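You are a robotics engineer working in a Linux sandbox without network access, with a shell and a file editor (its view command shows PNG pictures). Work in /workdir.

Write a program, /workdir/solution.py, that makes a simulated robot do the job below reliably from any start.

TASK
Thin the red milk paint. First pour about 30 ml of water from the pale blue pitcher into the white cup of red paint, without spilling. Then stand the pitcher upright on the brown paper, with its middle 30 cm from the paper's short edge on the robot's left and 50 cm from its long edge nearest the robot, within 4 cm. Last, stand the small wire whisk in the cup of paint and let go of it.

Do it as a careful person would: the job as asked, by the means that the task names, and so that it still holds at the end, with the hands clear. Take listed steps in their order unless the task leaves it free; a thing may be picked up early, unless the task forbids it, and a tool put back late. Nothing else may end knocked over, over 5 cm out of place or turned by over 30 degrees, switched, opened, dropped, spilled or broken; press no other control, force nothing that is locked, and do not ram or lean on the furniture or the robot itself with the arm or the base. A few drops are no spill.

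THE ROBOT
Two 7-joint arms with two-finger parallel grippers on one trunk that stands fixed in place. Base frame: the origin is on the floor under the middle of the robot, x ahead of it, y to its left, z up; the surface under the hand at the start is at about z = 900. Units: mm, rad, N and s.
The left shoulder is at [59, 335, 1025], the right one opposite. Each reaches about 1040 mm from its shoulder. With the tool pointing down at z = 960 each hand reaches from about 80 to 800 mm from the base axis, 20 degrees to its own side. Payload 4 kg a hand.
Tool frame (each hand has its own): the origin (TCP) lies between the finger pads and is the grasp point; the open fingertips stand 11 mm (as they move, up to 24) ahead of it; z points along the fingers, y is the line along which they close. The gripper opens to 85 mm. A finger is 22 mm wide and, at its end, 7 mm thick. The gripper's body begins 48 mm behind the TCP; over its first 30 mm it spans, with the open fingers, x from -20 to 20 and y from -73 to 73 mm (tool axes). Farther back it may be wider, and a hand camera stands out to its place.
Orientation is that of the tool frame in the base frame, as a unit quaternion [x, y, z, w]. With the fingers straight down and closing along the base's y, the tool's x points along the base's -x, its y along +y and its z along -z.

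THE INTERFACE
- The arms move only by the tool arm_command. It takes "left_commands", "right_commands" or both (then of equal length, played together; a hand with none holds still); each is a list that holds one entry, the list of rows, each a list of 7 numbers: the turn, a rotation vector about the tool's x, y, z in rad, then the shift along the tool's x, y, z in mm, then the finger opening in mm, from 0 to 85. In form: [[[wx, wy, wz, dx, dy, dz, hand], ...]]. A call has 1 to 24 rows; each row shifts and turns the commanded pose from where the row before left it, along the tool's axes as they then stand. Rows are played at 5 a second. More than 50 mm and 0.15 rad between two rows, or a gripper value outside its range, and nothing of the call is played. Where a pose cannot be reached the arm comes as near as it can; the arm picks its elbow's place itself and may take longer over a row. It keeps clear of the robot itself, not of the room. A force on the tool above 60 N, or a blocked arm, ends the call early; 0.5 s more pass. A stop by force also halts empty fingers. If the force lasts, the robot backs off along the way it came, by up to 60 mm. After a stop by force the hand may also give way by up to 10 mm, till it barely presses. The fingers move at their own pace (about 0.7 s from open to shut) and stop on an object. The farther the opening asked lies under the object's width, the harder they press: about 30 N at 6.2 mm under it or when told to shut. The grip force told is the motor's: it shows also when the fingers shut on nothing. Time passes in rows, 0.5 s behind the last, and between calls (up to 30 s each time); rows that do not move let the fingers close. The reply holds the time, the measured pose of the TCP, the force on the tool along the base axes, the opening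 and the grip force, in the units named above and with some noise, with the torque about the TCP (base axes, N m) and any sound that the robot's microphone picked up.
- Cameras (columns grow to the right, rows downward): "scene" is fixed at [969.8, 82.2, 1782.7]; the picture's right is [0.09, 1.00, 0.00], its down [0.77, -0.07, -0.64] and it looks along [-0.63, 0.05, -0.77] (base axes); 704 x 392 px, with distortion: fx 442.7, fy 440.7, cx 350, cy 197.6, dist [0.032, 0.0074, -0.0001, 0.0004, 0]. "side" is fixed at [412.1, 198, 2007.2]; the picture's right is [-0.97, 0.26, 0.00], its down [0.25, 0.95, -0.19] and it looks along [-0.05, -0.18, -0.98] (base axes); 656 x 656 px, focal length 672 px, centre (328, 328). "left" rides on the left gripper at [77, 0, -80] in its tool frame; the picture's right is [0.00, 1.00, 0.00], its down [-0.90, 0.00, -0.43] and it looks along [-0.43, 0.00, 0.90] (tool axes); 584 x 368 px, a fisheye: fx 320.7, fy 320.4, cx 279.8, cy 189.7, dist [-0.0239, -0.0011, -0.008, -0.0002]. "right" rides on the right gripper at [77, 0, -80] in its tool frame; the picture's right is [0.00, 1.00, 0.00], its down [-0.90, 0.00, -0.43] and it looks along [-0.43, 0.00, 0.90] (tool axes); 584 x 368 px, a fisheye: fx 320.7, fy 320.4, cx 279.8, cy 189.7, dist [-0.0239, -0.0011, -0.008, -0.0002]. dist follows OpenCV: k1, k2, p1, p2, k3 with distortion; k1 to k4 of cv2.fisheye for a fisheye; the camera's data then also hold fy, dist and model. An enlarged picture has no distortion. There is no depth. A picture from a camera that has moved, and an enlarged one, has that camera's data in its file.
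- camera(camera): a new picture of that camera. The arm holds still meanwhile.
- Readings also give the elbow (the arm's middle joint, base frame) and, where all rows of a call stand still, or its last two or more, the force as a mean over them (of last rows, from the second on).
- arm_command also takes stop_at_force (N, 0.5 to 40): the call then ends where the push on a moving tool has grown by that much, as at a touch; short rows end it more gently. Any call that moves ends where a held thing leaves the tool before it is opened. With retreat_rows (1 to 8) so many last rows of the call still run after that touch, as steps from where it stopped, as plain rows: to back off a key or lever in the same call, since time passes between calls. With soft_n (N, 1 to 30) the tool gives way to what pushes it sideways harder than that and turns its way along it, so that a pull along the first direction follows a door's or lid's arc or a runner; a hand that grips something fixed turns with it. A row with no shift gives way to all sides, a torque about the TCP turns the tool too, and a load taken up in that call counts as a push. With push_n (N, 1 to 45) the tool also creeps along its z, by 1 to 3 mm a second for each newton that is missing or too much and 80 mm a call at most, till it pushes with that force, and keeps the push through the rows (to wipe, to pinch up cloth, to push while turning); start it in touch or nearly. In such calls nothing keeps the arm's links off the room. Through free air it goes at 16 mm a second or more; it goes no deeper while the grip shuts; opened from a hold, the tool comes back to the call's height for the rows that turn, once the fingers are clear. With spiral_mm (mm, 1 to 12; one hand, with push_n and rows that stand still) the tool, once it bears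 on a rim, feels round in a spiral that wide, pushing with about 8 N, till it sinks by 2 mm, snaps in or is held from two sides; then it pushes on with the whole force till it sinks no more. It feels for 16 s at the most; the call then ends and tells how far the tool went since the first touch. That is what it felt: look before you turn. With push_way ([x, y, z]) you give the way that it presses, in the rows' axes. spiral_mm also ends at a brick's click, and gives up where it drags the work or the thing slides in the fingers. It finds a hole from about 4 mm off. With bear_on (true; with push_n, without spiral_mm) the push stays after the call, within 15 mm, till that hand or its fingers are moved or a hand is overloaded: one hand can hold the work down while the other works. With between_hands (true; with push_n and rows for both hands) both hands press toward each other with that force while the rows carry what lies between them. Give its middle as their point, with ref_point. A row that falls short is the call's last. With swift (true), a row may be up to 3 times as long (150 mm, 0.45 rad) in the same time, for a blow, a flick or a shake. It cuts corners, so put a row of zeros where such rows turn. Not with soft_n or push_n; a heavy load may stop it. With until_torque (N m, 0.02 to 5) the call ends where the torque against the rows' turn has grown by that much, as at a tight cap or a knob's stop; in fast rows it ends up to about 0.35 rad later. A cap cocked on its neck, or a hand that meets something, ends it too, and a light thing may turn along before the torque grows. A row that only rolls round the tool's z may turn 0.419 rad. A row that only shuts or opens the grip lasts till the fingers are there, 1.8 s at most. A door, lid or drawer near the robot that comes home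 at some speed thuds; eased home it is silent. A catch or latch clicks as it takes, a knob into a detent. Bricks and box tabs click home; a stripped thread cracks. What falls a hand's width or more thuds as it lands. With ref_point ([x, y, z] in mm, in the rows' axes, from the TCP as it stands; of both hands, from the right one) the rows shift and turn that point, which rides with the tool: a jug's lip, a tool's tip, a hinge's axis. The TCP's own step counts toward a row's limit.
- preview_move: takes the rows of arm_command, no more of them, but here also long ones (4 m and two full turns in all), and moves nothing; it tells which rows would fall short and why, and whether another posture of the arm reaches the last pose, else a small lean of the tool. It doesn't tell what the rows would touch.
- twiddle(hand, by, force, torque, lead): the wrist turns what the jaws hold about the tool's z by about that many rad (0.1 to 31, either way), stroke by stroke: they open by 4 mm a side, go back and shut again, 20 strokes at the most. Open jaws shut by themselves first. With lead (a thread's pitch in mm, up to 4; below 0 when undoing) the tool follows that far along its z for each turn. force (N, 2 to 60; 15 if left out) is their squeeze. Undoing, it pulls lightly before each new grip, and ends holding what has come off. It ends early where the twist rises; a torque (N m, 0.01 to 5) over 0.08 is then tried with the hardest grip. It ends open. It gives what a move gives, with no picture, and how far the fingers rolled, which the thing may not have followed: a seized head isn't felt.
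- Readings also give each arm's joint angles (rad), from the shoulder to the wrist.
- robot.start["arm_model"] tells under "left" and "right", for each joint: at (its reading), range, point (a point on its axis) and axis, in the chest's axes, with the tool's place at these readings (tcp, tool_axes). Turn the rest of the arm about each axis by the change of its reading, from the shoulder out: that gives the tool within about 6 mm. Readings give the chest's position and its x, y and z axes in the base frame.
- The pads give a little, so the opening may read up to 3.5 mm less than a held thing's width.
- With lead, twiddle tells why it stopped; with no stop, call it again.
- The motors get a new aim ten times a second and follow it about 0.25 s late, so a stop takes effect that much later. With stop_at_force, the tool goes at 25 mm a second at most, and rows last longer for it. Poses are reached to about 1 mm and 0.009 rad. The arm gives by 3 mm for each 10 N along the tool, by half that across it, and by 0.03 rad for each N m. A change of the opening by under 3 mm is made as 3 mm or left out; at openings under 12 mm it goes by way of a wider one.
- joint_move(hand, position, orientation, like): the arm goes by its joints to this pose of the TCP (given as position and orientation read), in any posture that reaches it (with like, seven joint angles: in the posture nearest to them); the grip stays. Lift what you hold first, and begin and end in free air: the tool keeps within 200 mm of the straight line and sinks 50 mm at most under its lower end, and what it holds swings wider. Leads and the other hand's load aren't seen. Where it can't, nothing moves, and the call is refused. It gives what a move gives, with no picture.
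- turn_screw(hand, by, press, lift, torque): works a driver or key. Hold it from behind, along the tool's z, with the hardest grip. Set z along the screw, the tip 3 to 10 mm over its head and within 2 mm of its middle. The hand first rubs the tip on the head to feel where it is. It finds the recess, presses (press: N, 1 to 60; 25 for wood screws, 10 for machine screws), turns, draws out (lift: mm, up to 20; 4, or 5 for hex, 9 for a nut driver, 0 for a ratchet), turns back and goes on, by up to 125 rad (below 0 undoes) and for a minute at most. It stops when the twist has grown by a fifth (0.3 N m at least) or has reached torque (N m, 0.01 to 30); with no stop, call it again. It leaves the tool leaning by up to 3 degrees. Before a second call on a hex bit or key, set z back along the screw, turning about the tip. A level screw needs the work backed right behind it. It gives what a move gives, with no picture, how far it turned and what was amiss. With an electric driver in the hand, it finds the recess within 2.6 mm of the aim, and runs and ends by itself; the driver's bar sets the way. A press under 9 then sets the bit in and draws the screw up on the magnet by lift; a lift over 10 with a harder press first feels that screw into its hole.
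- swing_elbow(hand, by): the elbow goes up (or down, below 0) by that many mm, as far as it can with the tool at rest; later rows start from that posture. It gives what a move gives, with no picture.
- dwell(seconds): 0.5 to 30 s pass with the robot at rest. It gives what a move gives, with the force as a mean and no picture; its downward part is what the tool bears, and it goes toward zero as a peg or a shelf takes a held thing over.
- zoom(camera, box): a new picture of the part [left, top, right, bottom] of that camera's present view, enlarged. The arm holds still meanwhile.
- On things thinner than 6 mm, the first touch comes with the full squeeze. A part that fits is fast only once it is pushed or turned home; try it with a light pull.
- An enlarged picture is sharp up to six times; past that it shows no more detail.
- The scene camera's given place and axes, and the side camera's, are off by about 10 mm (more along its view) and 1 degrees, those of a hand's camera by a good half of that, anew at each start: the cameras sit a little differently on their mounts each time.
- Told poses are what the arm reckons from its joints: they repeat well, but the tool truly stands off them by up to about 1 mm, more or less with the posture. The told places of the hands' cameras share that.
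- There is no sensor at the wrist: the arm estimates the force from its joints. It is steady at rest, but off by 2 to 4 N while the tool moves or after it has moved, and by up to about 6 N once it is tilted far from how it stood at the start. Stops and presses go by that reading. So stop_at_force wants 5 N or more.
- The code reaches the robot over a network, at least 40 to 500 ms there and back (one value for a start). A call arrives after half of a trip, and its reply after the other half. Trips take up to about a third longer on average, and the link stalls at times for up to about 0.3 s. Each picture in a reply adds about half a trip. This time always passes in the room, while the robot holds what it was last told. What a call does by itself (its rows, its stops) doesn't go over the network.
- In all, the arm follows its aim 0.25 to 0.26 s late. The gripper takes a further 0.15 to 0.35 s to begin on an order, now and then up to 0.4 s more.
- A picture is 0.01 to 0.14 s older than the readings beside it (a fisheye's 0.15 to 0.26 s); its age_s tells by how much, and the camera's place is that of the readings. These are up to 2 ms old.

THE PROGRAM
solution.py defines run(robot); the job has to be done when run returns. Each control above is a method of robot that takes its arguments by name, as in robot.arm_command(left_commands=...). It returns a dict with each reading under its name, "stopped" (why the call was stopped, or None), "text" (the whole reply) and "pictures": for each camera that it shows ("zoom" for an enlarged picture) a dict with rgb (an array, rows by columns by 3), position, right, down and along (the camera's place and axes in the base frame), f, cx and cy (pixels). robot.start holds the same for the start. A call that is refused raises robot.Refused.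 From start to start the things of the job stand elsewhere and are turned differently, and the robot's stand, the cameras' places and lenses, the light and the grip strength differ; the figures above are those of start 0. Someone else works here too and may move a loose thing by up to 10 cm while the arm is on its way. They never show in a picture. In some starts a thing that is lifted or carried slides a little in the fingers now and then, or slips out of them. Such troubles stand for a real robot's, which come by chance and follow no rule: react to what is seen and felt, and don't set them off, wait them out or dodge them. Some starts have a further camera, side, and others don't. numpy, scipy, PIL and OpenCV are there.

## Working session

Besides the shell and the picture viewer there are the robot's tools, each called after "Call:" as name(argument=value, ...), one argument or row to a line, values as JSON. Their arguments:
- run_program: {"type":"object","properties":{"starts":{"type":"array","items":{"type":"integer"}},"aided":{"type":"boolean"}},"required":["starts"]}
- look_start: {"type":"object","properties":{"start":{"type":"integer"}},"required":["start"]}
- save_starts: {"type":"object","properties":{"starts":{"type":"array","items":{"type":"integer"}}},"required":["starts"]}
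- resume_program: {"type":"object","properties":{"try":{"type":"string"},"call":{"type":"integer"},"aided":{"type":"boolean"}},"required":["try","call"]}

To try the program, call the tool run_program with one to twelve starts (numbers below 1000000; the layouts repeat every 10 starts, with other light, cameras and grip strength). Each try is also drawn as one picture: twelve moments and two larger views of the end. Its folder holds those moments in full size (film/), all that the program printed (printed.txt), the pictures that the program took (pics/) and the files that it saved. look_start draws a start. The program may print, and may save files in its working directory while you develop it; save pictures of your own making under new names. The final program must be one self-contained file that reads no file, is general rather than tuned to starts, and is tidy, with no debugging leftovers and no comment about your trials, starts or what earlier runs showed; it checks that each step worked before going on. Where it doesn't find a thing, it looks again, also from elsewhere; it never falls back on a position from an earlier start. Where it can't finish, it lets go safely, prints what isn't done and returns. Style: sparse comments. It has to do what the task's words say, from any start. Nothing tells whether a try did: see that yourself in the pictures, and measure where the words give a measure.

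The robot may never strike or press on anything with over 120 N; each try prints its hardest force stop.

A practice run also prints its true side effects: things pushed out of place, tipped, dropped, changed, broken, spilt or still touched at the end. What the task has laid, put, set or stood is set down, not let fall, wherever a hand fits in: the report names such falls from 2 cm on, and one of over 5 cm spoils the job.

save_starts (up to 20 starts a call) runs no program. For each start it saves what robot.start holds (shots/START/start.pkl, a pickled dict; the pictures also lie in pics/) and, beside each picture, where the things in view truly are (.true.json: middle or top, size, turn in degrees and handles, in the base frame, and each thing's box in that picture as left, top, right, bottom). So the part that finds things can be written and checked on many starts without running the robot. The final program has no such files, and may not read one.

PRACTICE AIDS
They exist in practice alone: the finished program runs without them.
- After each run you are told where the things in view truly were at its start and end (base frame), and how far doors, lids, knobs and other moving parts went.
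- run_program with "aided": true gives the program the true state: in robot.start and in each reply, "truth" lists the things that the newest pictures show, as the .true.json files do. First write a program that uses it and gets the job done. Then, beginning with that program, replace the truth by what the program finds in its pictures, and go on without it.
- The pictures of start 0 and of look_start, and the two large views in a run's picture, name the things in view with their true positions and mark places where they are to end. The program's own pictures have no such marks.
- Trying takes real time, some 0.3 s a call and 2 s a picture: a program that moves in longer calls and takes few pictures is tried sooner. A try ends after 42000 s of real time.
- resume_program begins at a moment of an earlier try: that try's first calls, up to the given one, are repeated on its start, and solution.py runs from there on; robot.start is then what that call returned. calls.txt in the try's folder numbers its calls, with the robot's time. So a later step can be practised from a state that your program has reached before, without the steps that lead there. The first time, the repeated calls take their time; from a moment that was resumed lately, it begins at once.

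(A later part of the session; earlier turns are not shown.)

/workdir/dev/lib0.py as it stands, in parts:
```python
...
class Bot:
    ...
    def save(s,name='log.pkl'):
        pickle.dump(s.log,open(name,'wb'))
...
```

```bash
cd /workdir && cp old/solution_final_c.py solution.py; tail -32 runs/050_start198/calls.txt | tr '\n' ';'; ls runs/050_start198/pics | grep png | tail -14; ls runs | cut -c1-3 | uniq -c | tr '\n' ' '; cat dev/halo.py; for f in dev/x[5-9].py dev/x10.py; do echo "== $f"; head -30 $f | cut -c1-200; done; ls *.md dev/*.md 2>/dev/null
```

```text
158 319.4 s arm_command;159 323.5 s arm_command;160 323.8 s camera;161 328.0 s arm_command;162 328.3 s camera;163 332.3 s arm_command;164 332.6 s camera;165 334.6 s arm_command;166 337.1 s arm_command;167 338.6 s arm_command;168 340.2 s arm_command;169 342.5 s arm_command;170 342.8 s camera;171 344.0 s arm_command;172 350.7 s joint_move;173 352.9 s arm_command;174 354.2 s arm_command;175 354.5 s camera;176 356.0 s arm_command;177 356.2 s camera;178 359.7 s arm_command;179 361.1 s arm_command;180 362.6 s arm_command;181 364.4 s arm_command;182 368.8 s arm_command;183 372.1 s arm_command;184 375.7 s arm_command;185 377.6 s arm_command;186 379.6 s arm_command;187 379.9 s camera;188 383.2 s joint_move;189 387.6 s joint_move;172_zoom.png
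174_zoom.png
176_zoom.png
178_zoom.png
182_zoom.png
183_zoom.png
184_zoom.png
187_left.png
189_left.png
192_left.png
198_left.png
204_left.png
206_left.png
217_left.png
      1 002       1 003       1 004       1 005       1 006       1 007       1 008       1 009       1 010       1 011       2 012      10 013       1 014       1 015       1 016       1 017       1 018       1 019       1 020       1 021       4 023       2 024       3 025       9 026       7 027       3 028      11 029      10 030      12 032      12 033      10 034      10 035      12 036      10 037      10 038       8 039      10 040      12 041      10 042      10 043      12 044      12 045      10 047       4 048      10 049      10 050       1 051 import pickle,sys,cv2,numpy as np
def get(run,sel,ref):
    L=pickle.load(open(run+'/log.pkl','rb')); out=[]
    f=lambda p: cv2.GaussianBlur(list(p.values())[0]['rgb'].astype(np.float32),(0,0),2)+3
    r=f([l for l in L if l[0]==ref][-1][2])
    for i,(tag,t,p,*_) in enumerate(L):
        if 'zoom' not in p and eval(sel):
            a=f(p); d=np.log(a/r); rg=d[...,0]-d[...,1]
            im=np.stack([128+rg*1200,128+d[...,1]*500,128+d[...,1]*500],-1); im=cv2.resize(np.clip(im,0,255).astype(np.uint8),(320,202),interpolation=cv2.INTER_AREA)
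            cv2.putText(im,'%s %s %.1f'%(run[-7:],tag,t),(3,14),0,.45,(255,255,0),1); out.append(im)
    return out
if __name__=='__main__':
    ims=get('runs/026_start14','38<t<60','held')+get('runs/026_start4','t>25','over')+get('runs/026_start44','t>55 and t<80','45')+get('runs/026_start94','t>55 and t<100','45')+get('runs/026_start84','t>55 and t<100','45')+get('runs/026_start74','t>50 and t<80','45')
    while len(ims)%5: ims.append(ims[0]*0)
    cv2.imwrite('dev/m.png',np.vstack([np.hstack(ims[i:i+5]) for i in range(0,len(ims),5)])[...,::-1])
== dev/x5.py

def amount(g): return '%.1f'%np.mean([_read(g)[0] for _ in range(2)])
class Lap:
    def __init__(s,b): s.b=b; s.o=[]; s.t=time.time(); s.s=b.now['time']
    def __call__(s,tag):
        s.o.append('%s %.0f/%.1f'%(tag,time.time()-s.t,s.b.now['time']-s.s)); s.t=time.time(); s.s=s.b.now['time']
def cupnow(j):
    j.body.look(j.holder); c=TRUTH['paint cup']; return c['centre'][:2],c['yaw'],c['tilt']
def pour(j):
    import os
    b=j.body; n=int(os.getcwd().split('start')[-1]); h=j.holder; v=n//10
    ways=j.rated_for_whisk(holds(b.arms[h],b.joints(h),j.at['cup'],j.room(None,'cup')))
    j.rest(j.worker); j.hold_cup(ways)
    def plan(ways,whisk):
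        ways=dips(b.arms['left'],ways,whisk,j.at['cup'],j.room('left','whisk')); return ways(handle_clears(ways.handle,j.hold.bearing))
    way=j.planned('whisk',plan); j.move('left',way.path[:-2]@j.grip,22)
    g=Gauge(b,h,j.at['cup'],j.hold.bearing); say('X start',amount(g),cupnow(j))
    for k in range(3):
        step=[9,4,18][(k+v)%3]; lap=Lap(b)
        j.move('left',way.path[-2:]@j.grip,step,turn=.03*step/9); lap('dip%d'%step)
        for _ in range(3): b.wait(1.5); lap('w')
        a=amount(g)
        if k<2:
            lap=[lap,Lap(b)]; j.move('left',way.path[[-2,-3]]@j.grip,9,turn=.03); lap[1]('out'); b.wait(4); lap[1]('w'); say('X',*lap[0].o,'ml',a,'|',*lap[1].o,'ml',amount(g))
        else: say('X',*lap.o,'ml',a)
    lap=Lap(b); j.held=None; b.set_fingers('left',25); lap('open'); b.follow('left',[b.tool('left')@pose([0,0,-40])],12); lap('back'); b.wait(3); lap('w'); say('X',*lap.o,'ml',amount(g),cupnow(j))
    j.withdraw('left',30)
    for k in range(4):
        step=[.5,3,1.2,6][(k+v)%4]; lap=Lap(b); z=b.tool(h)
        b.shift(h,12*UP,step); lap('ease%.1f'%step); b.shift(h,8*UP,4); lap('up')
== dev/x6.py

def amount(g): return '%.1f'%np.mean([_read(g)[0] for _ in range(2)])
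def cupnow(j):
    j.body.look(j.holder); c=TRUTH['paint cup']; return c['centre'][:2],c['yaw'],c['tilt']
def pour(j):
    import os
    b=j.body; n=int(os.getcwd().split('start')[-1]); h=j.holder; v=(n//10)%4
    ways=j.rated_for_whisk(holds(b.arms[h],b.joints(h),j.at['cup'],j.room(None,'cup')))
    j.rest(j.worker); j.hold_cup(ways)
    def plan(ways,whisk):
        ways=dips(b.arms['left'],ways,whisk,j.at['cup'],j.room('left','whisk')); return ways(handle_clears(ways.handle,j.hold.bearing))
    if v:
        way=j.planned('whisk',plan); j.move('left',way.path[:-2]@j.grip,22)
    g=Gauge(b,h,j.at['cup'],j.hold.bearing); say('X mode',v,amount(g),cupnow(j))
    if v in(1,2):
        for k in range(8):
            t=time.time(); j.keep_pressing()
            j.move('left',way.path[[-2,-1] if v==1 else [-2]]@j.grip,16,turn=.04); b.wait(1.5); t1=time.time()
            j.move('left',way.path[[-2,-3] if v==1 else [-3]]@j.grip,12,turn=.04); b.wait(2.5)
            say('X %.0f %.0f'%(t1-t,time.time()-t1),amount(g))
        return
    if v==3:
        j.move('left',way.path[-2:]@j.grip,16,turn=.04)
        j.held=None; b.set_fingers('left',25); b.follow('left',[b.tool('left')@pose([0,0,-40])],12); j.withdraw('left',30); say('X in',amount(g))
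    for k in range(8):
        t=time.time(); b.shift(h,20*UP,4); b.wait(1.5); t1=time.time()
        c=cupnow(j)
        if c[2]>5: break
        T=refind_cup([b.look(h)],j.at['cup'])
        if T is not None: j.at['cup']=T
== dev/x7.py

PICS=[]
def snap(j,tag):
    p=j.body.call('camera',camera='scene')['pictures']['scene']; PICS.append((j.body.now['time'],tag,cv2.imencode('.png',np.ascontiguousarray(p['rgb']))[1]))
def cupnow(j):
    j.body.look(j.holder); c=TRUTH['paint cup']; w=TRUTH['mini whisk']; return c['centre'][:2],c['yaw'],c['tilt'],w['centre'],w['yaw'],w['tilt']
def rws(b,hand,start,pts,step,turn,opening):
    r=np.array(b.rows(hand,start,paced(np.concatenate([start[None],np.reshape(pts,(-1,4,4))]),step,turn,False))); r[:,6]=opening; return r
def both(b,L,R=None):
    if R is None: r=b.call('arm_command',left_commands=[L.tolist()])
    else:
        n=max(len(L),len(R)); pad=lambda X:np.r_[X,np.tile(np.r_[np.zeros(6),X[-1,6]],(n-len(X),1))]
        r=b.call('arm_command',left_commands=[pad(L).tolist()],right_commands=[pad(R).tolist()])
    b.asked['left']=float(L[-1,6]); return r['stopped']
def pour(j):
    import os
    b=j.body; n=int(os.getcwd().split('start')[-1]); h=j.holder
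    ways=j.rated_for_whisk(holds(b.arms[h],b.joints(h),j.at['cup'],j.room(None,'cup')))
    j.rest(j.worker); j.hold_cup(ways)
    def plan(ways,whisk):
        ways=dips(b.arms['left'],ways,whisk,j.at['cup'],j.room('left','whisk')); return ways(handle_clears(ways.handle,j.hold.bearing))
    way=j.planned('whisk',plan); j.move('left',way.path[:-2]@j.grip,22); grip=j.grip
    at=lambda above: whisk_in_cup(j.at['cup'],way.handle,way.roll,above)@grip
    snap(j,'zero'); j.move('left',[at(15)],16,turn=.04); b.wait(1); j.move('left',[at(63)],12,turn=.04)
    for t in range(8): b.wait(5); snap(j,'warm%d'%t)
    try:
      for k in range(10):
        v='ABCDE'[(k+n//10)%5]; j.keep_pressing(); snap(j,'%d%s before'%(k,v)); c0=cupnow(j); lap=[]; t0=time.time()
        def L(tag):
            nonlocal t0
== dev/x8.py

VARS=[{},dict(step=2.5),dict(step=45),dict(to=46),dict(force=9),dict(force=34),dict(bear=False),dict(bear=False,force=9),dict(stir=1),dict(to=0),dict(bear=False,force=34),dict(to=28)]
def pour(j):
    import os
    global PRESS_N
    b=j.body; n=int(os.getcwd().split('start')[-1]); h=j.holder; V=dict(step=16,to=15,force=20,bear=True,stir=0); V.update(VARS[(n//10)%12]); say('X',VARS[(n//10)%12])
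    PRESS_N=V['force']
    if not V['bear']: b.bear_down=lambda *a:None
    ways=j.rated_for_whisk(holds(b.arms[h],b.joints(h),j.at['cup'],j.room(None,'cup')))
    j.rest(j.worker); j.hold_cup(ways)
    def plan(ways,whisk):
        ways=dips(b.arms['left'],ways,whisk,j.at['cup'],j.room('left','whisk')); return ways(handle_clears(ways.handle,j.hold.bearing))
    way=j.planned('whisk',plan); j.move('left',way.path[:-2]@j.grip,22); grip=j.grip; o=[]
    at=lambda above: whisk_in_cup(j.at['cup'],way.handle,way.roll,above)@grip
    for k in range(14):
        t=time.time(); j.move('left',[at(V['to'])]+[at(V['to']+8),at(V['to'])]*8*V['stir'],V['step'],turn=.1); b.wait(1); j.move('left',[at(63)],V['step'],turn=.1); b.wait(2)
        o.append('%.0f'%(time.time()-t))
    b.look(h); say('X',*o,'Fz %.0f'%(b.force(h)[2]-j.unloaded),TRUTH['paint cup']['centre'],TRUTH['paint cup']['yaw'],D(j.hold.pitch))
_r2=run
def run(robot):
    global attempt
    if robot.start.get('truth'):
        Job.pour=pour; Job.stand_jug=Job.stand_whisk=Job.clear_off=lambda s:None
        a=attempt; attempt=lambda step,tries=8:a(step,1 if step.__name__=='pour' else tries)
    _r2(robot)
== dev/x9.py

_r2=run
def run(robot):
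    global grasps
    import os
    if robot.start.get('truth'):
        n=int(os.getcwd().split('start')[-1]); sv=Job.survey; g0=grasps
        def survey(j):
            sv(j); a=j.at['pitcher']; say('X slide from',place_of(a),D(angles_of(a)[0])); j.slide_jug(); b=j.at['pitcher']; say('X slid',place_of(b)-place_of(a),D(angles_of(b)[0]-angles_of(a)[0]))
        Job.survey=survey
        sf=Body.set_fingers
        def set_fingers(b,h,o): sf(b,h,o); say('fingers',h,o,b.opening(h),b.force(h))
        Body.set_fingers=set_fingers
        if n%2:
            def grasps(arm,near,name,T,room,misses=0):
                w=g0(arm,near,name,T,room,misses)
                if name=='whisk':
                    k=np.abs(w.grip[:,1,2])>.1
                    if k.any(): w=Ways(w(k),cost=w.cost[k]-.5)
                return w
    _r2(robot)
== dev/x10.py

def fine(g,n=3):
    r=np.array([(paint_levels(g.body.zoom(g.hand,g.box),g.cup,g.facing,g.base-4,9)-g.base)*7.1 for _ in range(n)]).mean(0); m=np.median(r)
    return np.clip(r,m-1,m+1).mean()
def pour(j):
    import os
    b=j.body; n=int(os.getcwd().split('start')[-1]); h=j.holder; v=(n//10)%2
    ways=j.rated_holds(j.at['pitcher']); j.rest(j.worker); j.hold_cup(ways)
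    g=Gauge(b,h,j.at['cup'],j.hold.bearing); say('X zero %.2f %.2f'%(fine(g),fine(g)))
    W=j.grasps_of('whisk').best(8); way=j.travel('left',W); b.set_fingers('left',25)
    G=j.at['whisk']@way.grip; j.move('left',[G@pose([0,0,-50])],20); j.confirm('left','whisk'); G=j.at['whisk']@way.grip; say('X near %.2f'%fine(g))
    def T(f,*a,**k):
        t=time.time(); s=b.now['time']; f(*a,**k); return '%.0f/%.1f'%(time.time()-t,b.now['time']-s)
    for d in (30,20,12,8,5,3,0): say('X at',d,T(b.follow,'left',[G@pose([0,0,-d])],5),T(b.wait,1),'%.1f'%fine(g,1),b.force('left'))
    for k in range(5):
        o=[T(b.follow,'left',[G],5,stop_at_force=9),'%.1f'%fine(g,1),T(b.set_fingers,'left',22),T(b.set_fingers,'left',0),'%.1f'%fine(g,1),T(b.follow,'left',[shifted(G,22*UP)],5),T(b.wait,1),'up %.2f'
        o+=[T(b.follow,'left',[G],5),T(b.set_fingers,'left',25),T(b.follow,'left',[G@pose([0,0,-50])],10),T(b.wait,1),'back %.2f'%fine(g)]; say('X whisk',k,*o)
    j.withdraw('left',60); j.rest('left'); say('X rest %.2f'%fine(g))
    j.take('pitcher',j.grasps_of('pitcher').best(8)); say('X jug %.2f'%fine(g)); P=j.at['pitcher']; G=b.tool('left')
    for k in range(5):
        o=[T(j.set_down,P),'%.1f'%fine(g,1),T(b.wait,1),'down %.2f'%fine(g),T(b.set_fingers,'left',0),T(b.follow,'left',[G],5),T(b.wait,1),'up %.2f'%fine(g)]; j.held='pitcher'; say('X jug',k,*o)
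    j.leave_jug(P)
_r2=run
def run(robot):
    global attempt
    if robot.start.get('truth'):
        Job.pour=pour; Job.stand_jug=Job.stand_whisk=Job.clear_off=lambda s:None
        a=attempt; attempt=lambda step,tries=8:a(step,1 if step.__name__=='pour' else tries)
    _r2(robot)
```

```bash
cd /workdir && python3 - <<'E'
from PIL import Image, ImageDraw
d='runs/050_start198/'
names=['pics/187_left','pics/192_left','pics/198_left','pics/204_left','pics/206_left','pics/217_left','film/09_280s','film/10_332s','film/11_388s']
import glob
W=Image.new('RGB',(584*3,368*3))
for i,n in enumerate(names):
    im=Image.open(d+n+'.png').convert('RGB').crop((0,0,584,368)); ImageDraw.Draw(im).text((5,5),n,fill='yellow')
    W.paste(im,(584*(i%3),368*(i//3)))
W.save('dev/m1.png')
E
for r in 041 044 045 048; do for D in runs/${r}_*; do echo "== $D: $(grep -h ' X ' $D/out.txt 2>/dev/null | cut -c7-130 | head -2 | tr '\n' '|')"; done; done | cut -c1-230
```

```text
== runs/041_start401: X mode 0 0.0 ([502.0, -71.0], -75.0, 0)|X 97 37 -13.8 ([502.0, -73.0], -35.0, 0)|
== runs/041_start412: X mode 1 0.0 ([520.0, -183.0], 108.0, 0)|X 48 52 -4.3|
== runs/041_start424: X mode 2 0.0 ([498.0, -143.0], 154.0, 0)|X 45 39 -6.9|
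== runs/041_start439: X mode 3 0.0 ([524.0, -175.0], -102.0, 0)|X in -5.7|
== runs/041_start442: X mode 0 0.5 ([521.0, -184.0], 108.0, 1)|X 138 42 -23.1 ([520.0, -188.0], 161.0, 0)|
== runs/041_start454: X mode 1 0.0 ([499.0, -144.0], 154.0, 0)|X 54 41 -0.9|
== runs/041_start469: X mode 2 0.0 ([524.0, -175.0], -102.0, 0)|X 44 47 -5.1|
== runs/041_start471: X mode 3 0.0 ([502.0, -70.0], -75.0, 0)|X in -6.0|
== runs/041_start484: X mode 0 -0.2 ([498.0, -143.0], 154.0, 1)|X 57 35 -12.2 ([501.0, -147.0], 152.0, 0)|
== runs/041_start499: X mode 1 0.0 ([524.0, -175.0], -102.0, 0)|X 65 50 -4.6|
== runs/041_start501: X mode 2 0.0 ([502.0, -71.0], -75.0, 0)|X 45 41 -5.1|
== runs/041_start512: X mode 3 0.0 ([521.0, -185.0], 108.0, 0)|X in -6.6|
== runs/044_start601: X 0 A dip 41 back 10 free 28 w 10 w 12 cup [0. 0.] 0.0 0 whisk [19. 16.] 960.0 2 41|X missed 0.0|
== runs/044_start612: X 0 B dipback 54 free 66 w 211 w 12 cup [-16.   2.] -13.0 0 whisk [25.  1.] 960.0 -6 51|X missed 0.0|
== runs/044_start624: X 0 C all 70 w 10 w 12 cup [ 0. -1.] 0.0 0 whisk [24.  5.] 960.0 1 40|X missed 0.0|
== runs/044_start639: X 0 D dip 46 backfree 23 w 13 w 15 cup [0. 0.] 0.0 0 whisk [25.  2.] 960.0 0 50|X missed 0.0|
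== runs/044_start645: X 0 E dip 56 w 102 w 92 back 21 w 103 w 94 free 56 w 10 w 12 cup [ 1. -1.] -1.0 0 whisk [22. 10.] 960.0 1 41|X missed 0.0|
== runs/044_start658: X 0 A dip 56 back 16 free 15 w 10 w 12 cup [0. 0.] 0.0 0 whisk [-24.   4.] 960.0 0 42|X 1 B dipback 48 free 62 w 273 w 11 cup [-3. -3.] -5.0 0 whisk [-23.   9.] 960.0 -6 40|
== runs/044_start661: X 0 B dipback 64 free 35 w 10 w 13 cup [ 0. -1.] 1.0 0 whisk [17. 19.] 960.0 0 38|X 1 C all 51 w 10 w 12 cup [0. 0.] 0.0 0 whisk [16. 19.] 960.0 1 39|
== runs/044_start672: X 0 C all 149 w 210 w 14 cup [ 0. -2.] 0.0 0 whisk [24.  3.] 960.0 4 52|X missed 0.0|
== runs/044_start684: X 0 D dip 58 backfree 20 w 10 w 12 cup [0. 0.] 0.0 0 whisk [23.  9.] 960.0 1 40|X 1 E dip 58 w 25 w 20 back 25 w 88 w 83 free 18 w 13 w 14 cup [0. 0.] 0.0 0 whisk [24.  0.] 959.0 -16 143|
== runs/044_start699: X 0 E dip 57 w 86 w 89 back 19 w 83 w 80 free 52 w 288 w 14 cup [-3.  3.] -12.0 0 whisk [24. -3.] 960.0 -12 52|X missed 0.0|
== runs/044_start700: X 0 A dip 58 back 23 free 34 w 13 w 16 cup [0. 0.] 0.0 0 whisk [20. 14.] 960.0 0 44|X missed 0.0|
== runs/044_start717: X 0 B dipback 51 free 16 w 12 w 13 cup [1. 0.] 0.0 0 whisk [-24.   2.] 960.0 -1 38|X 1 C all 49 w 10 w 12 cup [0. 0.] 0.0 0 whisk [-24.   2.] 960.0 0 39|
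== runs/045_start722: X {}|X 78 81 82 82 83 82 81 83 79 79 77 77 64 77 Fz 19 [521.0, -184.0, 938.0] 108.0 8|
== runs/045_start732: X {'step': 2.5}|X 45 47 44 46 69 80 86 85 82 67 69 70 68 78 Fz 19 [521.0, -184.0, 938.0] 108.0 8|
== runs/045_start742: X {'step': 45}|X 44 48 47 50 48 47 51 48 48 49 52 53 50 54 Fz 21 [521.0, -184.0, 938.0] 108.0 8|
== runs/045_start752: X {'to': 46}|X 10 10 11 10 10 11 11 11 11 11 11 12 12 11 Fz 20 [521.0, -184.0, 938.0] 108.0 8|
== runs/045_start762: X {'force': 9}|X 79 80 81 84 84 83 81 81 79 79 78 77 77 78 Fz 10 [522.0, -184.0, 938.0] 108.0 8|
== runs/045_start772: X {'force': 34}|X 75 69 67 66 67 66 65 66 67 66 66 64 65 65 Fz 33 [522.0, -183.0, 938.0] 108.0 16|
== runs/045_start782: X {'bear': False}|X 78 81 79 79 80 80 82 85 81 77 81 85 91 76 Fz 20 [522.0, -184.0, 938.0] 108.0 8|
== runs/045_start792: X {'bear': False, 'force': 9}|X 75 80 80 82 79 81 80 82 82 79 79 80 81 81 Fz 7 [521.0, -184.0, 938.0] 108.0 8|
== runs/045_start802: X {'stir': 1}|X 79 83 66 82 68 86 68 85 83 78 81 82 81 80 Fz 20 [521.0, -184.0, 938.0] 108.0 8|
== runs/045_start812: X {'to': 0}|X 116 85 89 90 106 87 89 120 122 83 88 81 77 77 Fz 19 [521.0, -184.0, 938.0] 108.0 8|
== runs/045_start822: X {'bear': False, 'force': 34}|X 70 69 69 68 52 71 70 68 70 68 67 66 65 65 Fz 34 [520.0, -183.0, 938.0] 109.0 16|
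== runs/045_start832: X {'to': 28}|X 46 48 47 47 49 48 48 50 49 48 50 49 48 48 Fz 20 [521.0, -184.0, 938.0] 108.0 8|
== runs/048_start910: X zero 0.13 -0.56|X near -0.45|
== runs/048_start912: X zero 0.04 -0.00|X near -0.01|
== runs/048_start915: X zero -0.17 -0.59|X near -0.29|
== runs/048_start919: X zero -0.30 -0.63|X near -1.28|
```

View /workdir/dev/m1.png

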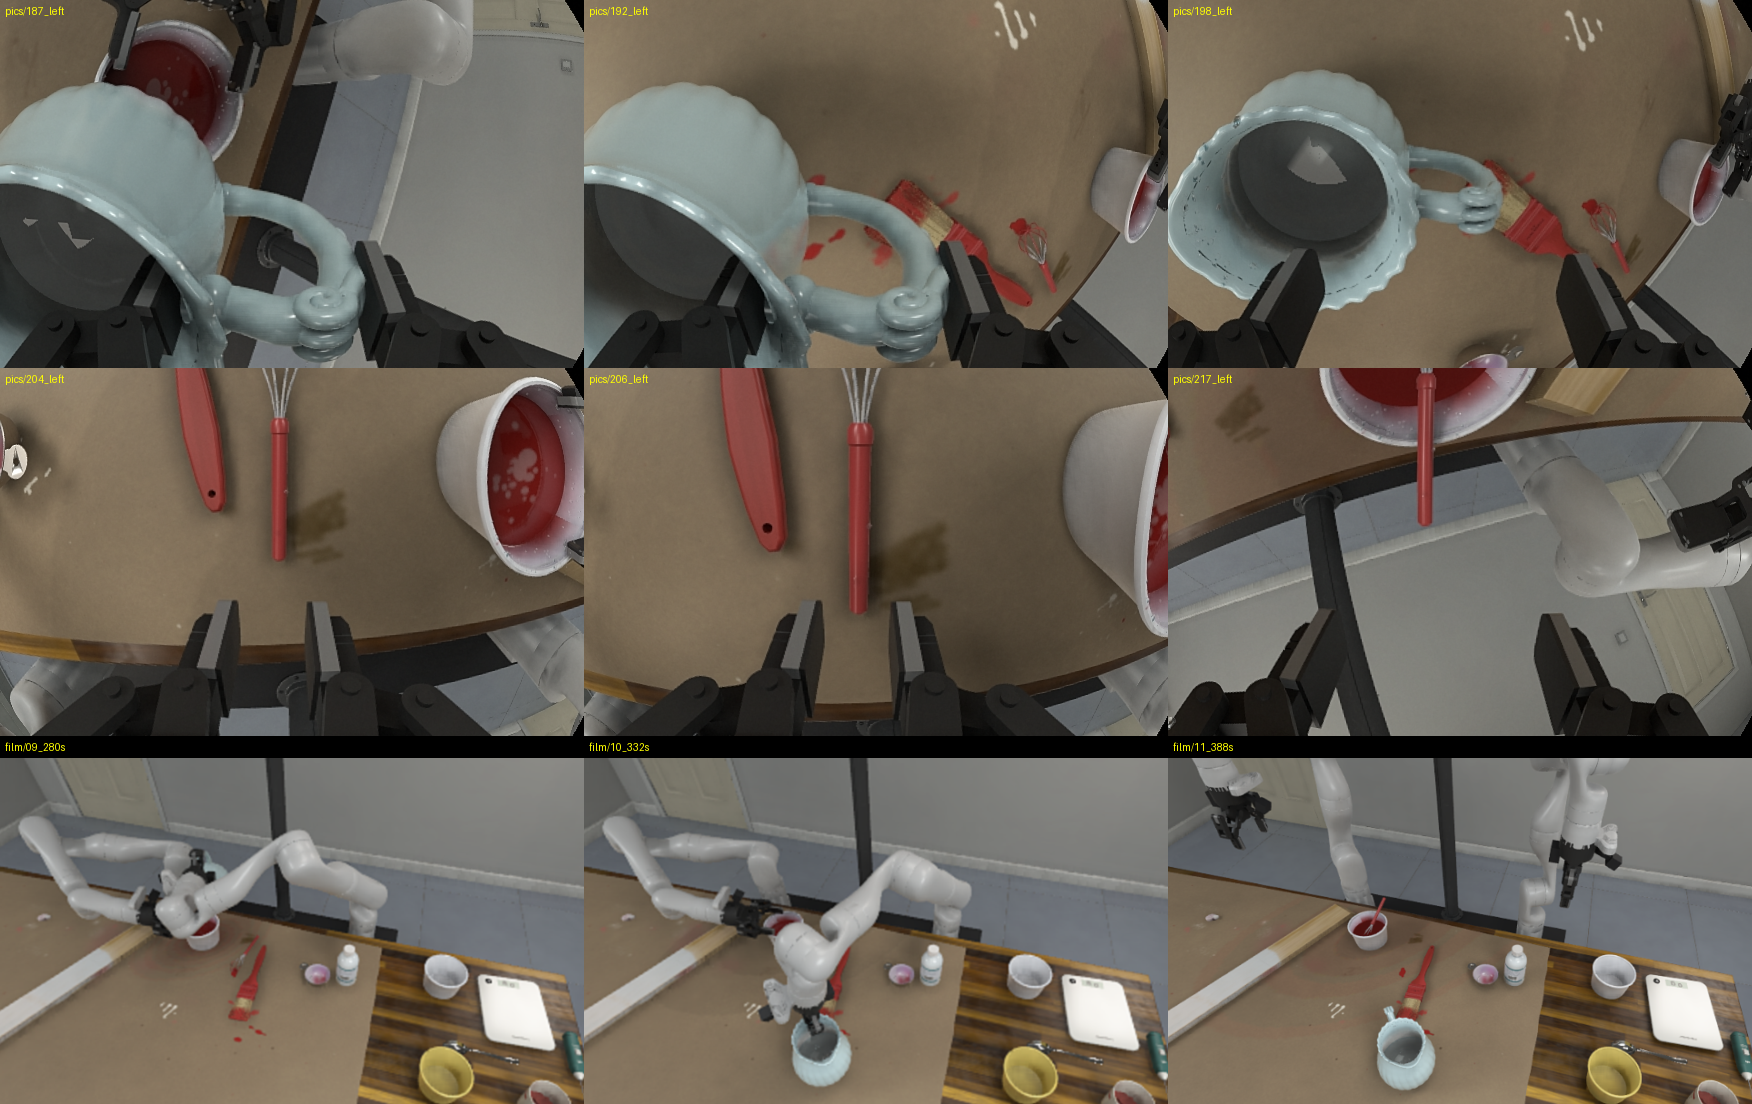

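```bash
cd /workdir && cat > dev/t80.py <<'E'
import glob,sys,cv2,numpy as np
def diff(D):
    fs=sorted(glob.glob(D+'/film/*.png'))
    a,b=[cv2.GaussianBlur(cv2.imread(f)[22:-22,:,::-1].astype(np.float32),(0,0),1.5)+3 for f in (fs[0],fs[-1])]
    d=np.log(b/a); rg=d[...,0]-d[...,1]; rg-=np.median(rg)
    return rg,d
ims=[]
for pat in sys.argv[2:]:
  for D in sorted(glob.glob('runs/'+pat+'*')):
    rg,d=diff(D)
    im=np.stack([128+rg*1200,128+d[...,1]*200,128+d[...,1]*200],-1); im=cv2.resize(np.clip(im,0,255).astype(np.uint8),(256,142),interpolation=cv2.INTER_AREA)
    cv2.putText(im,D[5:].replace('start',''),(3,14),0,.5,(255,255,0),1); ims.append(im)
while len(ims)%6: ims.append(ims[0]*0)
cv2.imwrite('dev/'+sys.argv[1],np.vstack([np.hstack(ims[i:i+6]) for i in range(0,len(ims),6)])[...,::-1])
E
python3 dev/t80.py m1.png 041 044 045; python3 dev/t80.py m2.png 042 043 047 049 050
```

```text
(no output)
```

View /workdir/dev/m1.png

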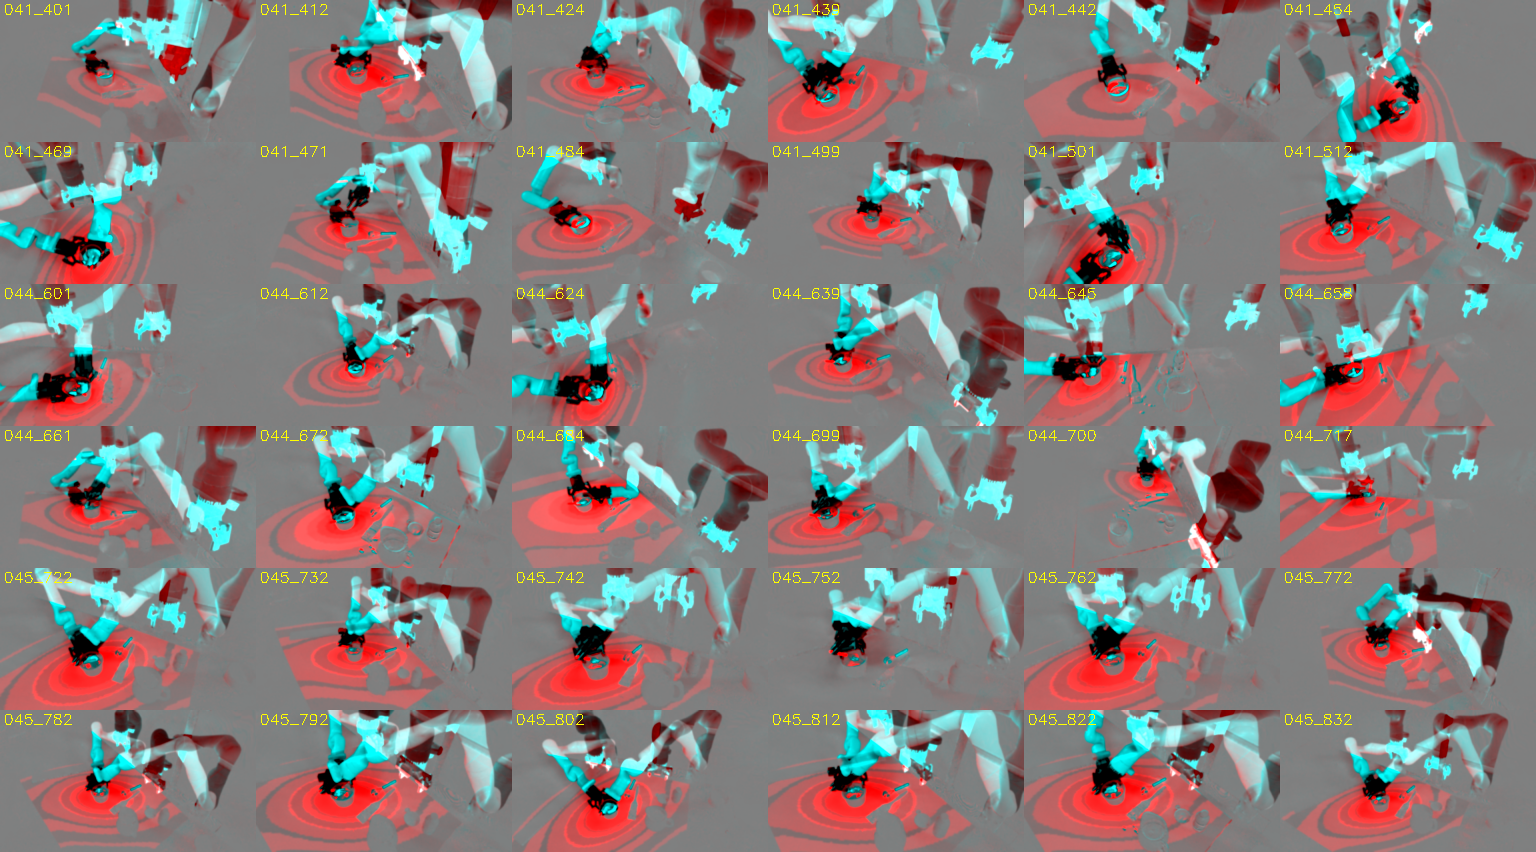

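View /workdir/dev/m2.png

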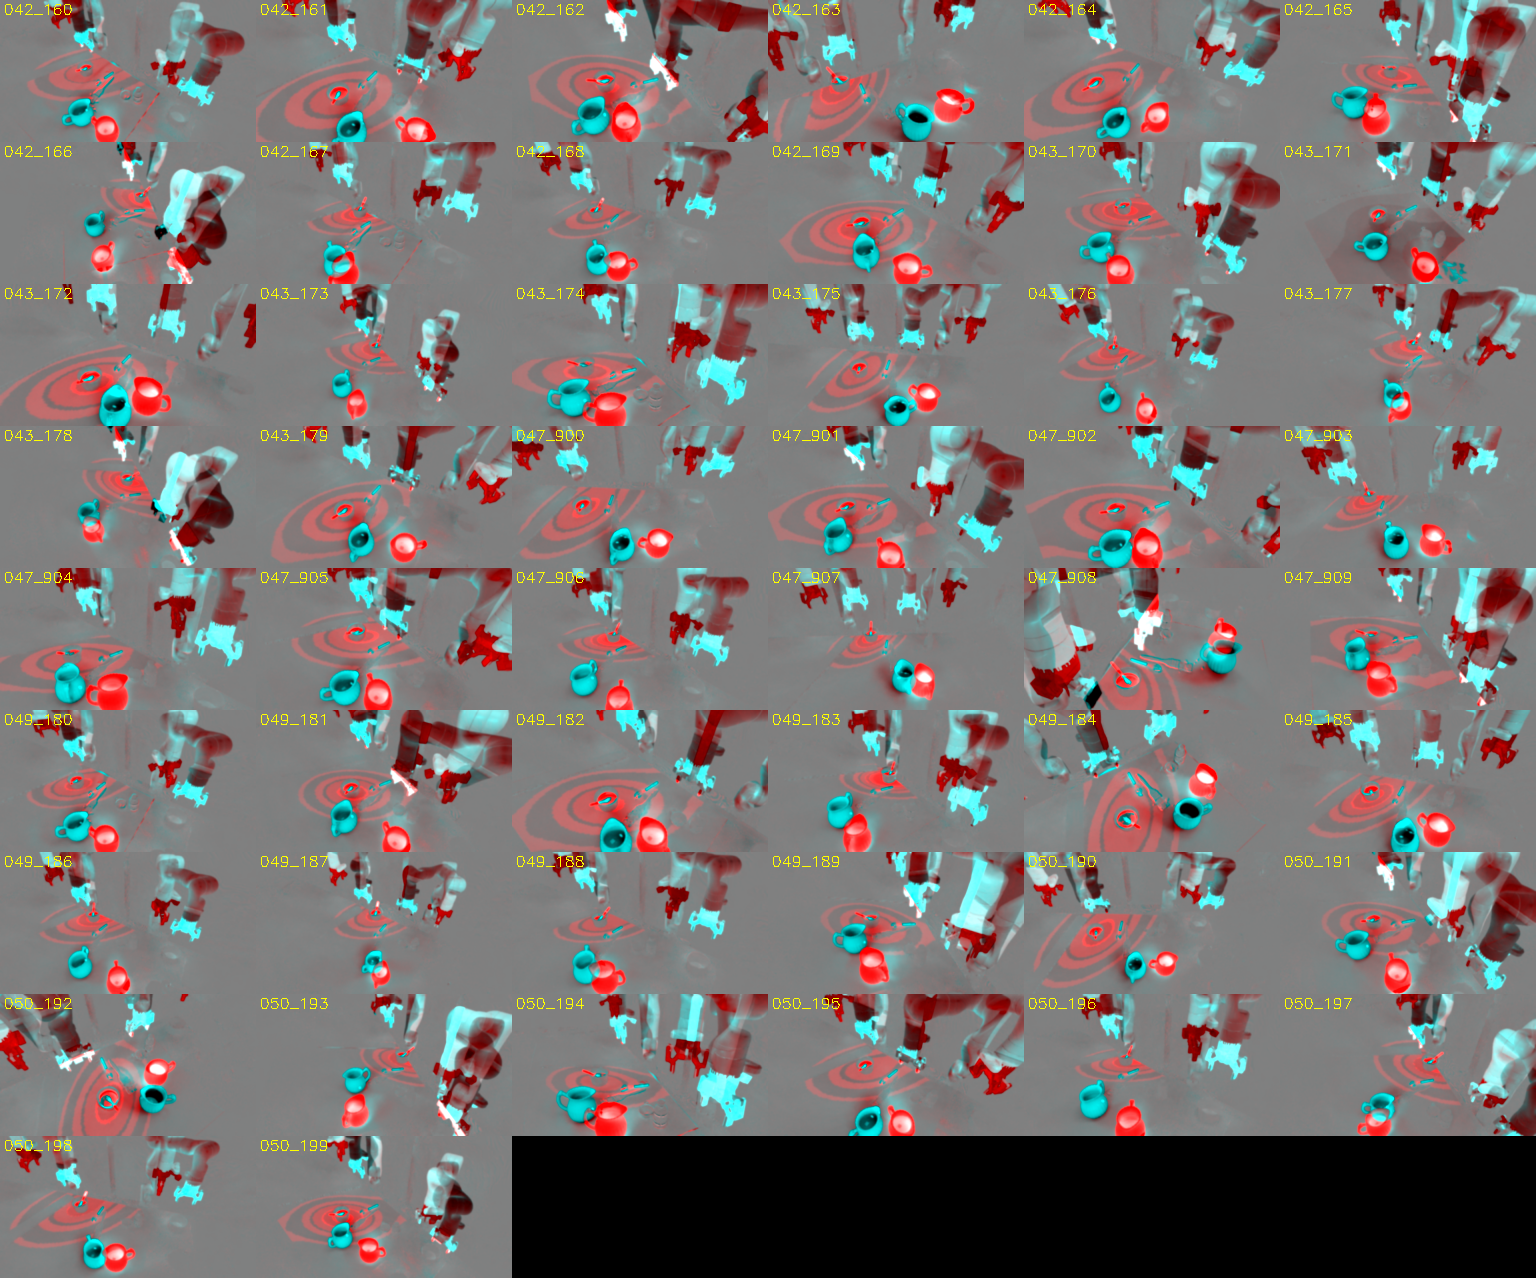

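```bash
cd /workdir && for f in dev/e1[0-6].py dev/e9.py; do echo "== $f $(wc -l < $f)"; grep -v '^\s*$' $f | head -24 | cut -c1-170; done | head -170
```

```text
== dev/e10.py 15
def run(robot):
    b=Body(resumed(robot)); hand='left'; b.asked[hand]=0; g=jug_grip(-1,rad(-25)); cup=np.array([498,-144,938.]); yaw=rad(160)
    v=b.look('right'); ring=np.r_[cup[:2],975]+85*heading(np.arange(12)*np.pi/6)
    box=v.box_round(np.r_[ring,ring+60*UP,ring-70*UP])
    def snap(tag):
        r=b.call('zoom',camera='right',box=[int(x) for x in box]); t=tdict(r).get('pale blue pitcher',{}); c=tdict(r).get('paint cup',{})
        print(tag,b.now['time'],t.get('tilt'),c.get('centre'),c.get('tilt'),b.force(hand))
    at=lambda t: shifted(pouring(cup,yaw,rad(t)),FWD*heading(yaw)+HIGH*UP)@g
    b.follow(hand,[at(58.)],step=8); snap(58)
    for t in TILTS:
        b.follow(hand,[at(t)],turn=TURN); snap(t); r=b.wait(1); print([l for l in r['text'].split('\n') if 'sound' in l or 'hear' in l]); snap(t)
        if tdict(b.now)['paint cup']['tilt']>1: break
    b.follow(hand,[at(50.)],turn=.05)
    for i in range(2): snap('back'); b.wait(1)
== dev/e11.py 23
def run(robot):
    b=Body(resumed(robot)); hand='left'; b.asked[hand]=0; g=jug_grip(-1,rad(-25)); cup=np.array([498,-144,938.]); yaw=rad(160)
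    def snap(tag):
        r=b.call('camera',camera='right'); t=tdict(r).get('pale blue pitcher',{}); c=tdict(r).get('paint cup',{})
        print(tag,b.now['time'],t.get('tilt'),c.get('centre'),c.get('tilt'),b.force('right'),b.opening('right'))
    at=lambda t: shifted(pouring(cup,yaw,rad(t)),FWD*heading(yaw)+HIGH*UP)@g
    b.follow(hand,[at(56.)],step=8)
    d=heading(yaw-np.pi/2); z=d*np.cos(rad(PITCH))-UP*np.sin(rad(PITCH)); y=-heading(yaw)
    R=np.array([np.cross(y,z),y,z]).T; print(R[:,0],axes_of(b.tool('right'))[:,0])
    G=pose(np.r_[cup[:2],900+GZ]+52*heading(yaw),R)
    b.set_fingers('right',30)
    print(b.follow('right',[shifted(G,50*UP-30*d)],step=20)); snap('over')
    print(b.follow('right',[G],step=8)); snap('in')
    b.set_fingers('right',0); snap('shut')
    if PRESS: b.follow('right',[shifted(b.tool('right'),-PRESS*UP)],step=1); snap('press')
    for t in TILTS:
        b.follow(hand,[at(t)],turn=TURN); snap(t); r=b.wait(1); snap(t)
        if tdict(b.now)['paint cup']['tilt']>8: break
    b.follow(hand,[at(50.)],turn=.05)
    for i in range(4): snap('back'); b.wait(3)
    b.set_fingers('right',30)
    for i in range(3): snap('open'); b.wait(1)
== dev/e12.py 9
def run(robot):
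    b=Body(resumed(robot)); b.asked['left']=0; b.asked['right']=0
    def snap(tag):
        r=b.call('camera',camera='right'); c=tdict(r).get('paint cup',{})
        print(tag,b.now['time'],c.get('centre'),c.get('tilt'),c.get('yaw'),b.force('right'),b.opening('right'))
    for i in range(WAITS): b.wait(15); snap('wait')
    b.set_fingers('right',30); snap('open')
    for i in range(8): b.wait(1+i//2); snap('open')
== dev/e13.py 76
def reach_plan(b,hand,paths,room,cost=0):
    # paths: steps x ways, from the high pose to the work pose
    arm=b.arms[hand]; q,i=arm.postures(paths[-1],b.joints(hand),12)
    qs,e=track(arm,q,paths[::-1][1:,i],room,False)
    return qs[-1],i,e
def high_of(arm,T,back,up=80):
    pre=T@pose([0,0,-back]); return pre,shifted(pre,up*UP+50*unit((arm.shoulder-place_of(pre))*[1,1,0]))
def whisk_in_cup(cup,az,roll,slope=rad(41)):
    R=about('z',az+np.pi)@about('y',slope+0*az)@about('x',roll)
    head=np.r_[cup[:2],TABLE+22]-24*heading(az)
    return pose(head-R@np.array([68.,0,0]),R)
def pick_whisk(b,T,room,cup,azs,H):
    hand='left'; arm=b.arms[hand]; w=T['mini whisk']; y=rad(w['yaw'])
    W=pose([*w['centre'][:2],TABLE+11],about('z',y)@about('y',-rad(4.5)))
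    grips=np.array([pose([-55,0,15],about('y',-rad(WLEAN))@np.array([[s,0,0],[0,-s,0],[0,0,-1.]]).T) for s in(1,-1)])
    G=W@grips; pre,high=high_of(arm,G,130)
    q,i=arm.postures(G,b.joints(hand),12)
    qh,e0=track(arm,q,np.concatenate([blend(G,pre,3),blend(pre,high,2)])[:,i],Room(room.heights*(room.heights>40)),False,30)
    k=best(np.where(e0>0,e0,-99),12); j,az,roll=combinations(k,azs,rad([-75.,-50,0,50,75]))
    over=shifted(whisk_in_cup(cup,az,roll),110*UP)@grips[i[j]]; up=shifted(G,120*UP)[i[j]]
    path=np.concatenate([up[None],blend(up,over,10),blend(over,shifted(over,-110*UP),3)])
    _,e1=track(arm,q[j],path,Room(room.heights*(room.heights>90)).beside(np.r_[carry(H,HAND_BALLS[:,:3]+50*HAND_SPREAD),carry(H,np.array([[0,0,-230.],[0,0,-300]]))],np.r_
    k=best(np.where(e>0,e,-99),10); k=k[travel(b,hand,qh[-1][j[k]],-e[k],room)]; g=grips[i[j[k]]]
    print('whisk az',np.degrees(az[k]),np.degrees(roll[k]),e[k])
== dev/e14.py 11
def run(robot):
    b=Body(robot); T=tdict(robot.start); T.update(tdict(b.call('camera',camera='side')))
    room=truth_room(T,()); cup=np.array(T['paint cup']['centre'],float); az=rad(250)
    g,waz=pick_whisk(b,T,room,cup,rad([40.,60,80,100]))
    H=hold(b,cup,az,'press',rad(10),room,15); b.call('camera',camera='scene')
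    over=shifted(whisk_in_cup(cup,waz),90*UP)@g
    print(b.follow('left',[over],step=25)); cupstate(b,'whisk over'); print(np.round(place_of(over@inv(g))))
    v=b.view('scene',robot.start['pictures']['scene']); b.zoom('scene',v.box_round(cup[None]+40*UP,70))
    b.follow('left',[shifted(over,60*UP+100*heading(waz))],step=25)
    unhold(b,H,'press',az)
== dev/e15.py 58
import time
def wall_points(cup,az):
    z=np.arange(14,66,.2); a=az[:,None]+rad(np.linspace(-4,4,7))
    return np.r_[cup[:2],TABLE]+heading(a)[:,:,None]*(43+z*.11)[:,None]+z[:,None]*UP,z
def edges(v,cup,az):
    P,z=wall_points(cup,az); px=v.project(P); rgb=v.sample(v.rgb,px).mean(1)+4
    f=ndimage.gaussian_filter1d(np.log(rgb[...,1]/rgb[...,0]),3,axis=1,order=1)
    return z[f.argmax(1)],f.max(1)
def pour_test(b,T,room,cup,V):
    hand='left'; arm=b.arms[hand]; J=truth_jug(T['pale blue pitcher']); full=room.changed(place_of(J),115,160); room=truth_room(T)
    g=jug_grip(-1,rad(-25)); yaw=rad(160); G=J@g; pre,high=high_of(arm,G,80); up=shifted(J,CARRY_HEIGHT*UP)
    q,_=arm.postures(G[None],b.joints(hand),24); qh,e0=track(arm,q,np.concatenate([blend(G,pre,2),blend(pre,high,2)])[:,None].repeat(len(q),1),room,False)
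    at=lambda t: shifted(pouring(cup,yaw,rad(t)),V['fwd']*heading(yaw)+V['high']*UP+8*heading(yaw-np.pi/2))
    path=np.concatenate([up[None],jug_route(up[None],at(30.)[None],np.array([0.]),np.array([100.]))[:,0],at(np.linspace(30,85,6)[1:])])
    _,e1=track(arm,q,(path@g)[:,None].repeat(len(q),1),room,opening=60); e=np.minimum(e0,e1); k=best(np.where(e>0,e,-99),8); print('ease',e[k])
    travel(b,hand,qh[-1][k],-e[k],full); b.follow(hand,[pre]); b.follow(hand,[G],step=12); f0=b.force(hand); b.set_fingers(hand,72); b.set_fingers(hand,0); print('opening
    b.follow(hand,[up@g],step=8); print('lifted',b.opening(hand),b.wait(1)['left_mean force'],f0)
    cup=np.array(cupstate(b,'cup')['truth'] and tdict(b.now).get('paint cup',{'centre':cup})['centre'],float)
    H=hold(b,cup,rad(V['az']),V['kind'],rad(V['pitch']),room,V['force'])
    v=b.look('right'); az=rad(V['az']+180+np.arange(-45,46,10.)+(0 if V['kind']=='press' else -25)); P,_=wall_points(cup,az); box=[int(x) for x in v.box_round(P.reshape(-
    def level(tag):
        r=cupstate(b,tag,box=box); return edges(b.view('right',r['pictures']['zoom']),cup,az)[0]
    print(b.follow(hand,np.concatenate([path[1:13],at(np.linspace(30,45,6)[1:])])@g,step=25,turn=.06,ease=True)); z0=level('base'); print(z0); cupstate(b,'45'); t=45.; we
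    while t<(47 if DRY else 85):
== dev/e16.py 35
import time
def scene(b,tag,cup):
    v=b.view('scene',robot_start['pictures']['scene']); r=b.call('zoom',camera='scene',box=[int(x) for x in v.box_round(cup[None],90)]); LOG.append(('S'+tag,b.now['time']
def whisk_test(b,T,room,cup,V):
    az=rad(V['az'])
    if V['dips']: g,waz,roll=pick_whisk(b,T,room,cup,rad(np.arange(0,141,20.)),hold_pose(cup,az,'press',rad(8)))
    scene(b,'0',cup)
    H=hold(b,cup,az,'press',rad(8),room,V['force'])
    cup=np.array(cupstate(b,'ref')['truth'] and tdict(b.now)['paint cup']['centre'],float)
    for n in range(V['presses']):
        b.shift('right',(place_of(b.tool('right'))[2]-place_of(H)[2]+4)*UP,V['up']); watch(b,'eased',3); cupstate(b,'eased')
        f0=b.force('right')[2]; b.shift('right',-3*UP,2)
        for k in range(12):
            b.shift('right',-1.5*UP,2)
            if b.force('right')[2]-f0>V['force']: break
        H=shifted(b.tool('right'),-(k+1)*1.2*UP); cupstate(b,'again')
    if V['dips']:
        W=whisk_in_cup(cup,waz,roll)@g; assert not b.follow('left',[shifted(W,110*UP)],step=25); b.follow('left',[shifted(W,55*UP)],step=12); cupstate(b,'near')
        for n in range(V['dips']):
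            if n: b.follow('left',[shifted(W,55*UP)],step=8); b.wait(4); cupstate(b,'up')
            for dz in(30,15,3):
                b.follow('left',[shifted(W,dz*UP)],step=V['step']); cupstate(b,'down %d'%dz); print(b.force('left'))
            b.wait(2); cupstate(b,'in')
        b.set_fingers('left',25); cupstate(b,'released'); b.follow('left',[W@pose([0,0,-50])],step=12); cupstate(b,'left away'); b.wait(5); cupstate(b,'waited'); scene(b,
== dev/e9.py 67
def travel(body,hand,q,cost,room,busy=None):
    arm=body.arms[hand]; q0=body.joints(hand)
    line=q0+np.multiply.outer(np.linspace(0,1,13)[1:],q-q0)
    balls=arm.balls(line.reshape(-1,7))
    gap=np.min([arm.own_gap(balls),gap_between(balls,BALL_RADII,body.balls(other(hand)),BALL_RADII)-20,room.gap(balls[:,3:],BALL_RADII[3:])-25],0).reshape(12,-1).min(0)
    for i in best(np.where(gap>0,-.2*norm(q-q0)-cost,-99),6):
        if body.jump(hand,q[i]): return i
        print('refused')
def observe(body,hand,cup,yaw,busy,radii,room):
    arm=body.arms[hand]
    az,el,d=combinations(yaw+rad([-135,-120,-105,-90,-75,-60,-45,45,60,75,90,105,120,135.]),rad([45.,55]),[360.,440])
    target=np.r_[cup[:2],TABLE+50]
    eyes=target+d[:,None]*(heading(az)*np.cos(el)[:,None]+np.sin(el)[:,None]*UP)
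    sight=target+(eyes-target)[:,None]*np.linspace(.35,1,8)[:,None]
    ok=gap_between(sight,np.full(8,35),busy,radii)>0
    rolls=rad(np.arange(0,360,45.))
    goals=np.concatenate([camera_poses(e,target,rolls) for e in eyes[ok]])
    cost=np.repeat((np.abs(np.cos(az-yaw))+(d-360)/200+(el-rad(45))*2)[ok],len(rolls))
    q,i=arm.postures(goals,body.joints(hand),4)
    e=np.minimum(ease_of(arm,q,room),(gap_between(arm.balls(q),BALL_RADII,busy,radii)-40)/60)
    k=best(np.where(e>0,e-cost[i],-99),40)
    j=travel(body,hand,q[k],(cost[i]-e)[k],room)
    print('observer',ok.sum(),len(q),len(k),j,np.degrees(wrap(az-yaw))[ok][i[k[j]]//8],d[ok][i[k[j]]//8])
def run(robot):
```

```bash
cd /workdir && cat > dev/t81.py <<'E'
import glob,sys,cv2,numpy as np,os
ims=[]
for pat in sys.argv[2:]:
  for D in sorted(glob.glob('runs/'+pat+'*')):
    fs=sorted(glob.glob(D+'/film/*.png'))
    L=lambda f:cv2.GaussianBlur(cv2.imread(f)[22:-22,:,::-1].astype(np.float32),(0,0),1.5)+3
    a=L(fs[0])
    for f in fs[-4:]:
        d=np.log(L(f)/a); rg=d[...,0]-d[...,1]; rg-=np.median(rg)
        im=np.stack([128+rg*1200,128+d[...,1]*200,128+d[...,1]*200],-1); im=cv2.resize(np.clip(im,0,255).astype(np.uint8),(200,112),interpolation=cv2.INTER_AREA)
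        cv2.putText(im,D[5:].replace('start','')+' '+os.path.basename(f)[3:-4],(3,14),0,.45,(255,255,0),1); ims.append(im)
while len(ims)%8: ims.append(ims[0]*0)
cv2.imwrite('dev/'+sys.argv[1],np.vstack([np.hstack(ims[i:i+8]) for i in range(0,len(ims),8)])[...,::-1])
E
python3 dev/t81.py m1.png 049 050
```

```text
(no output)
```

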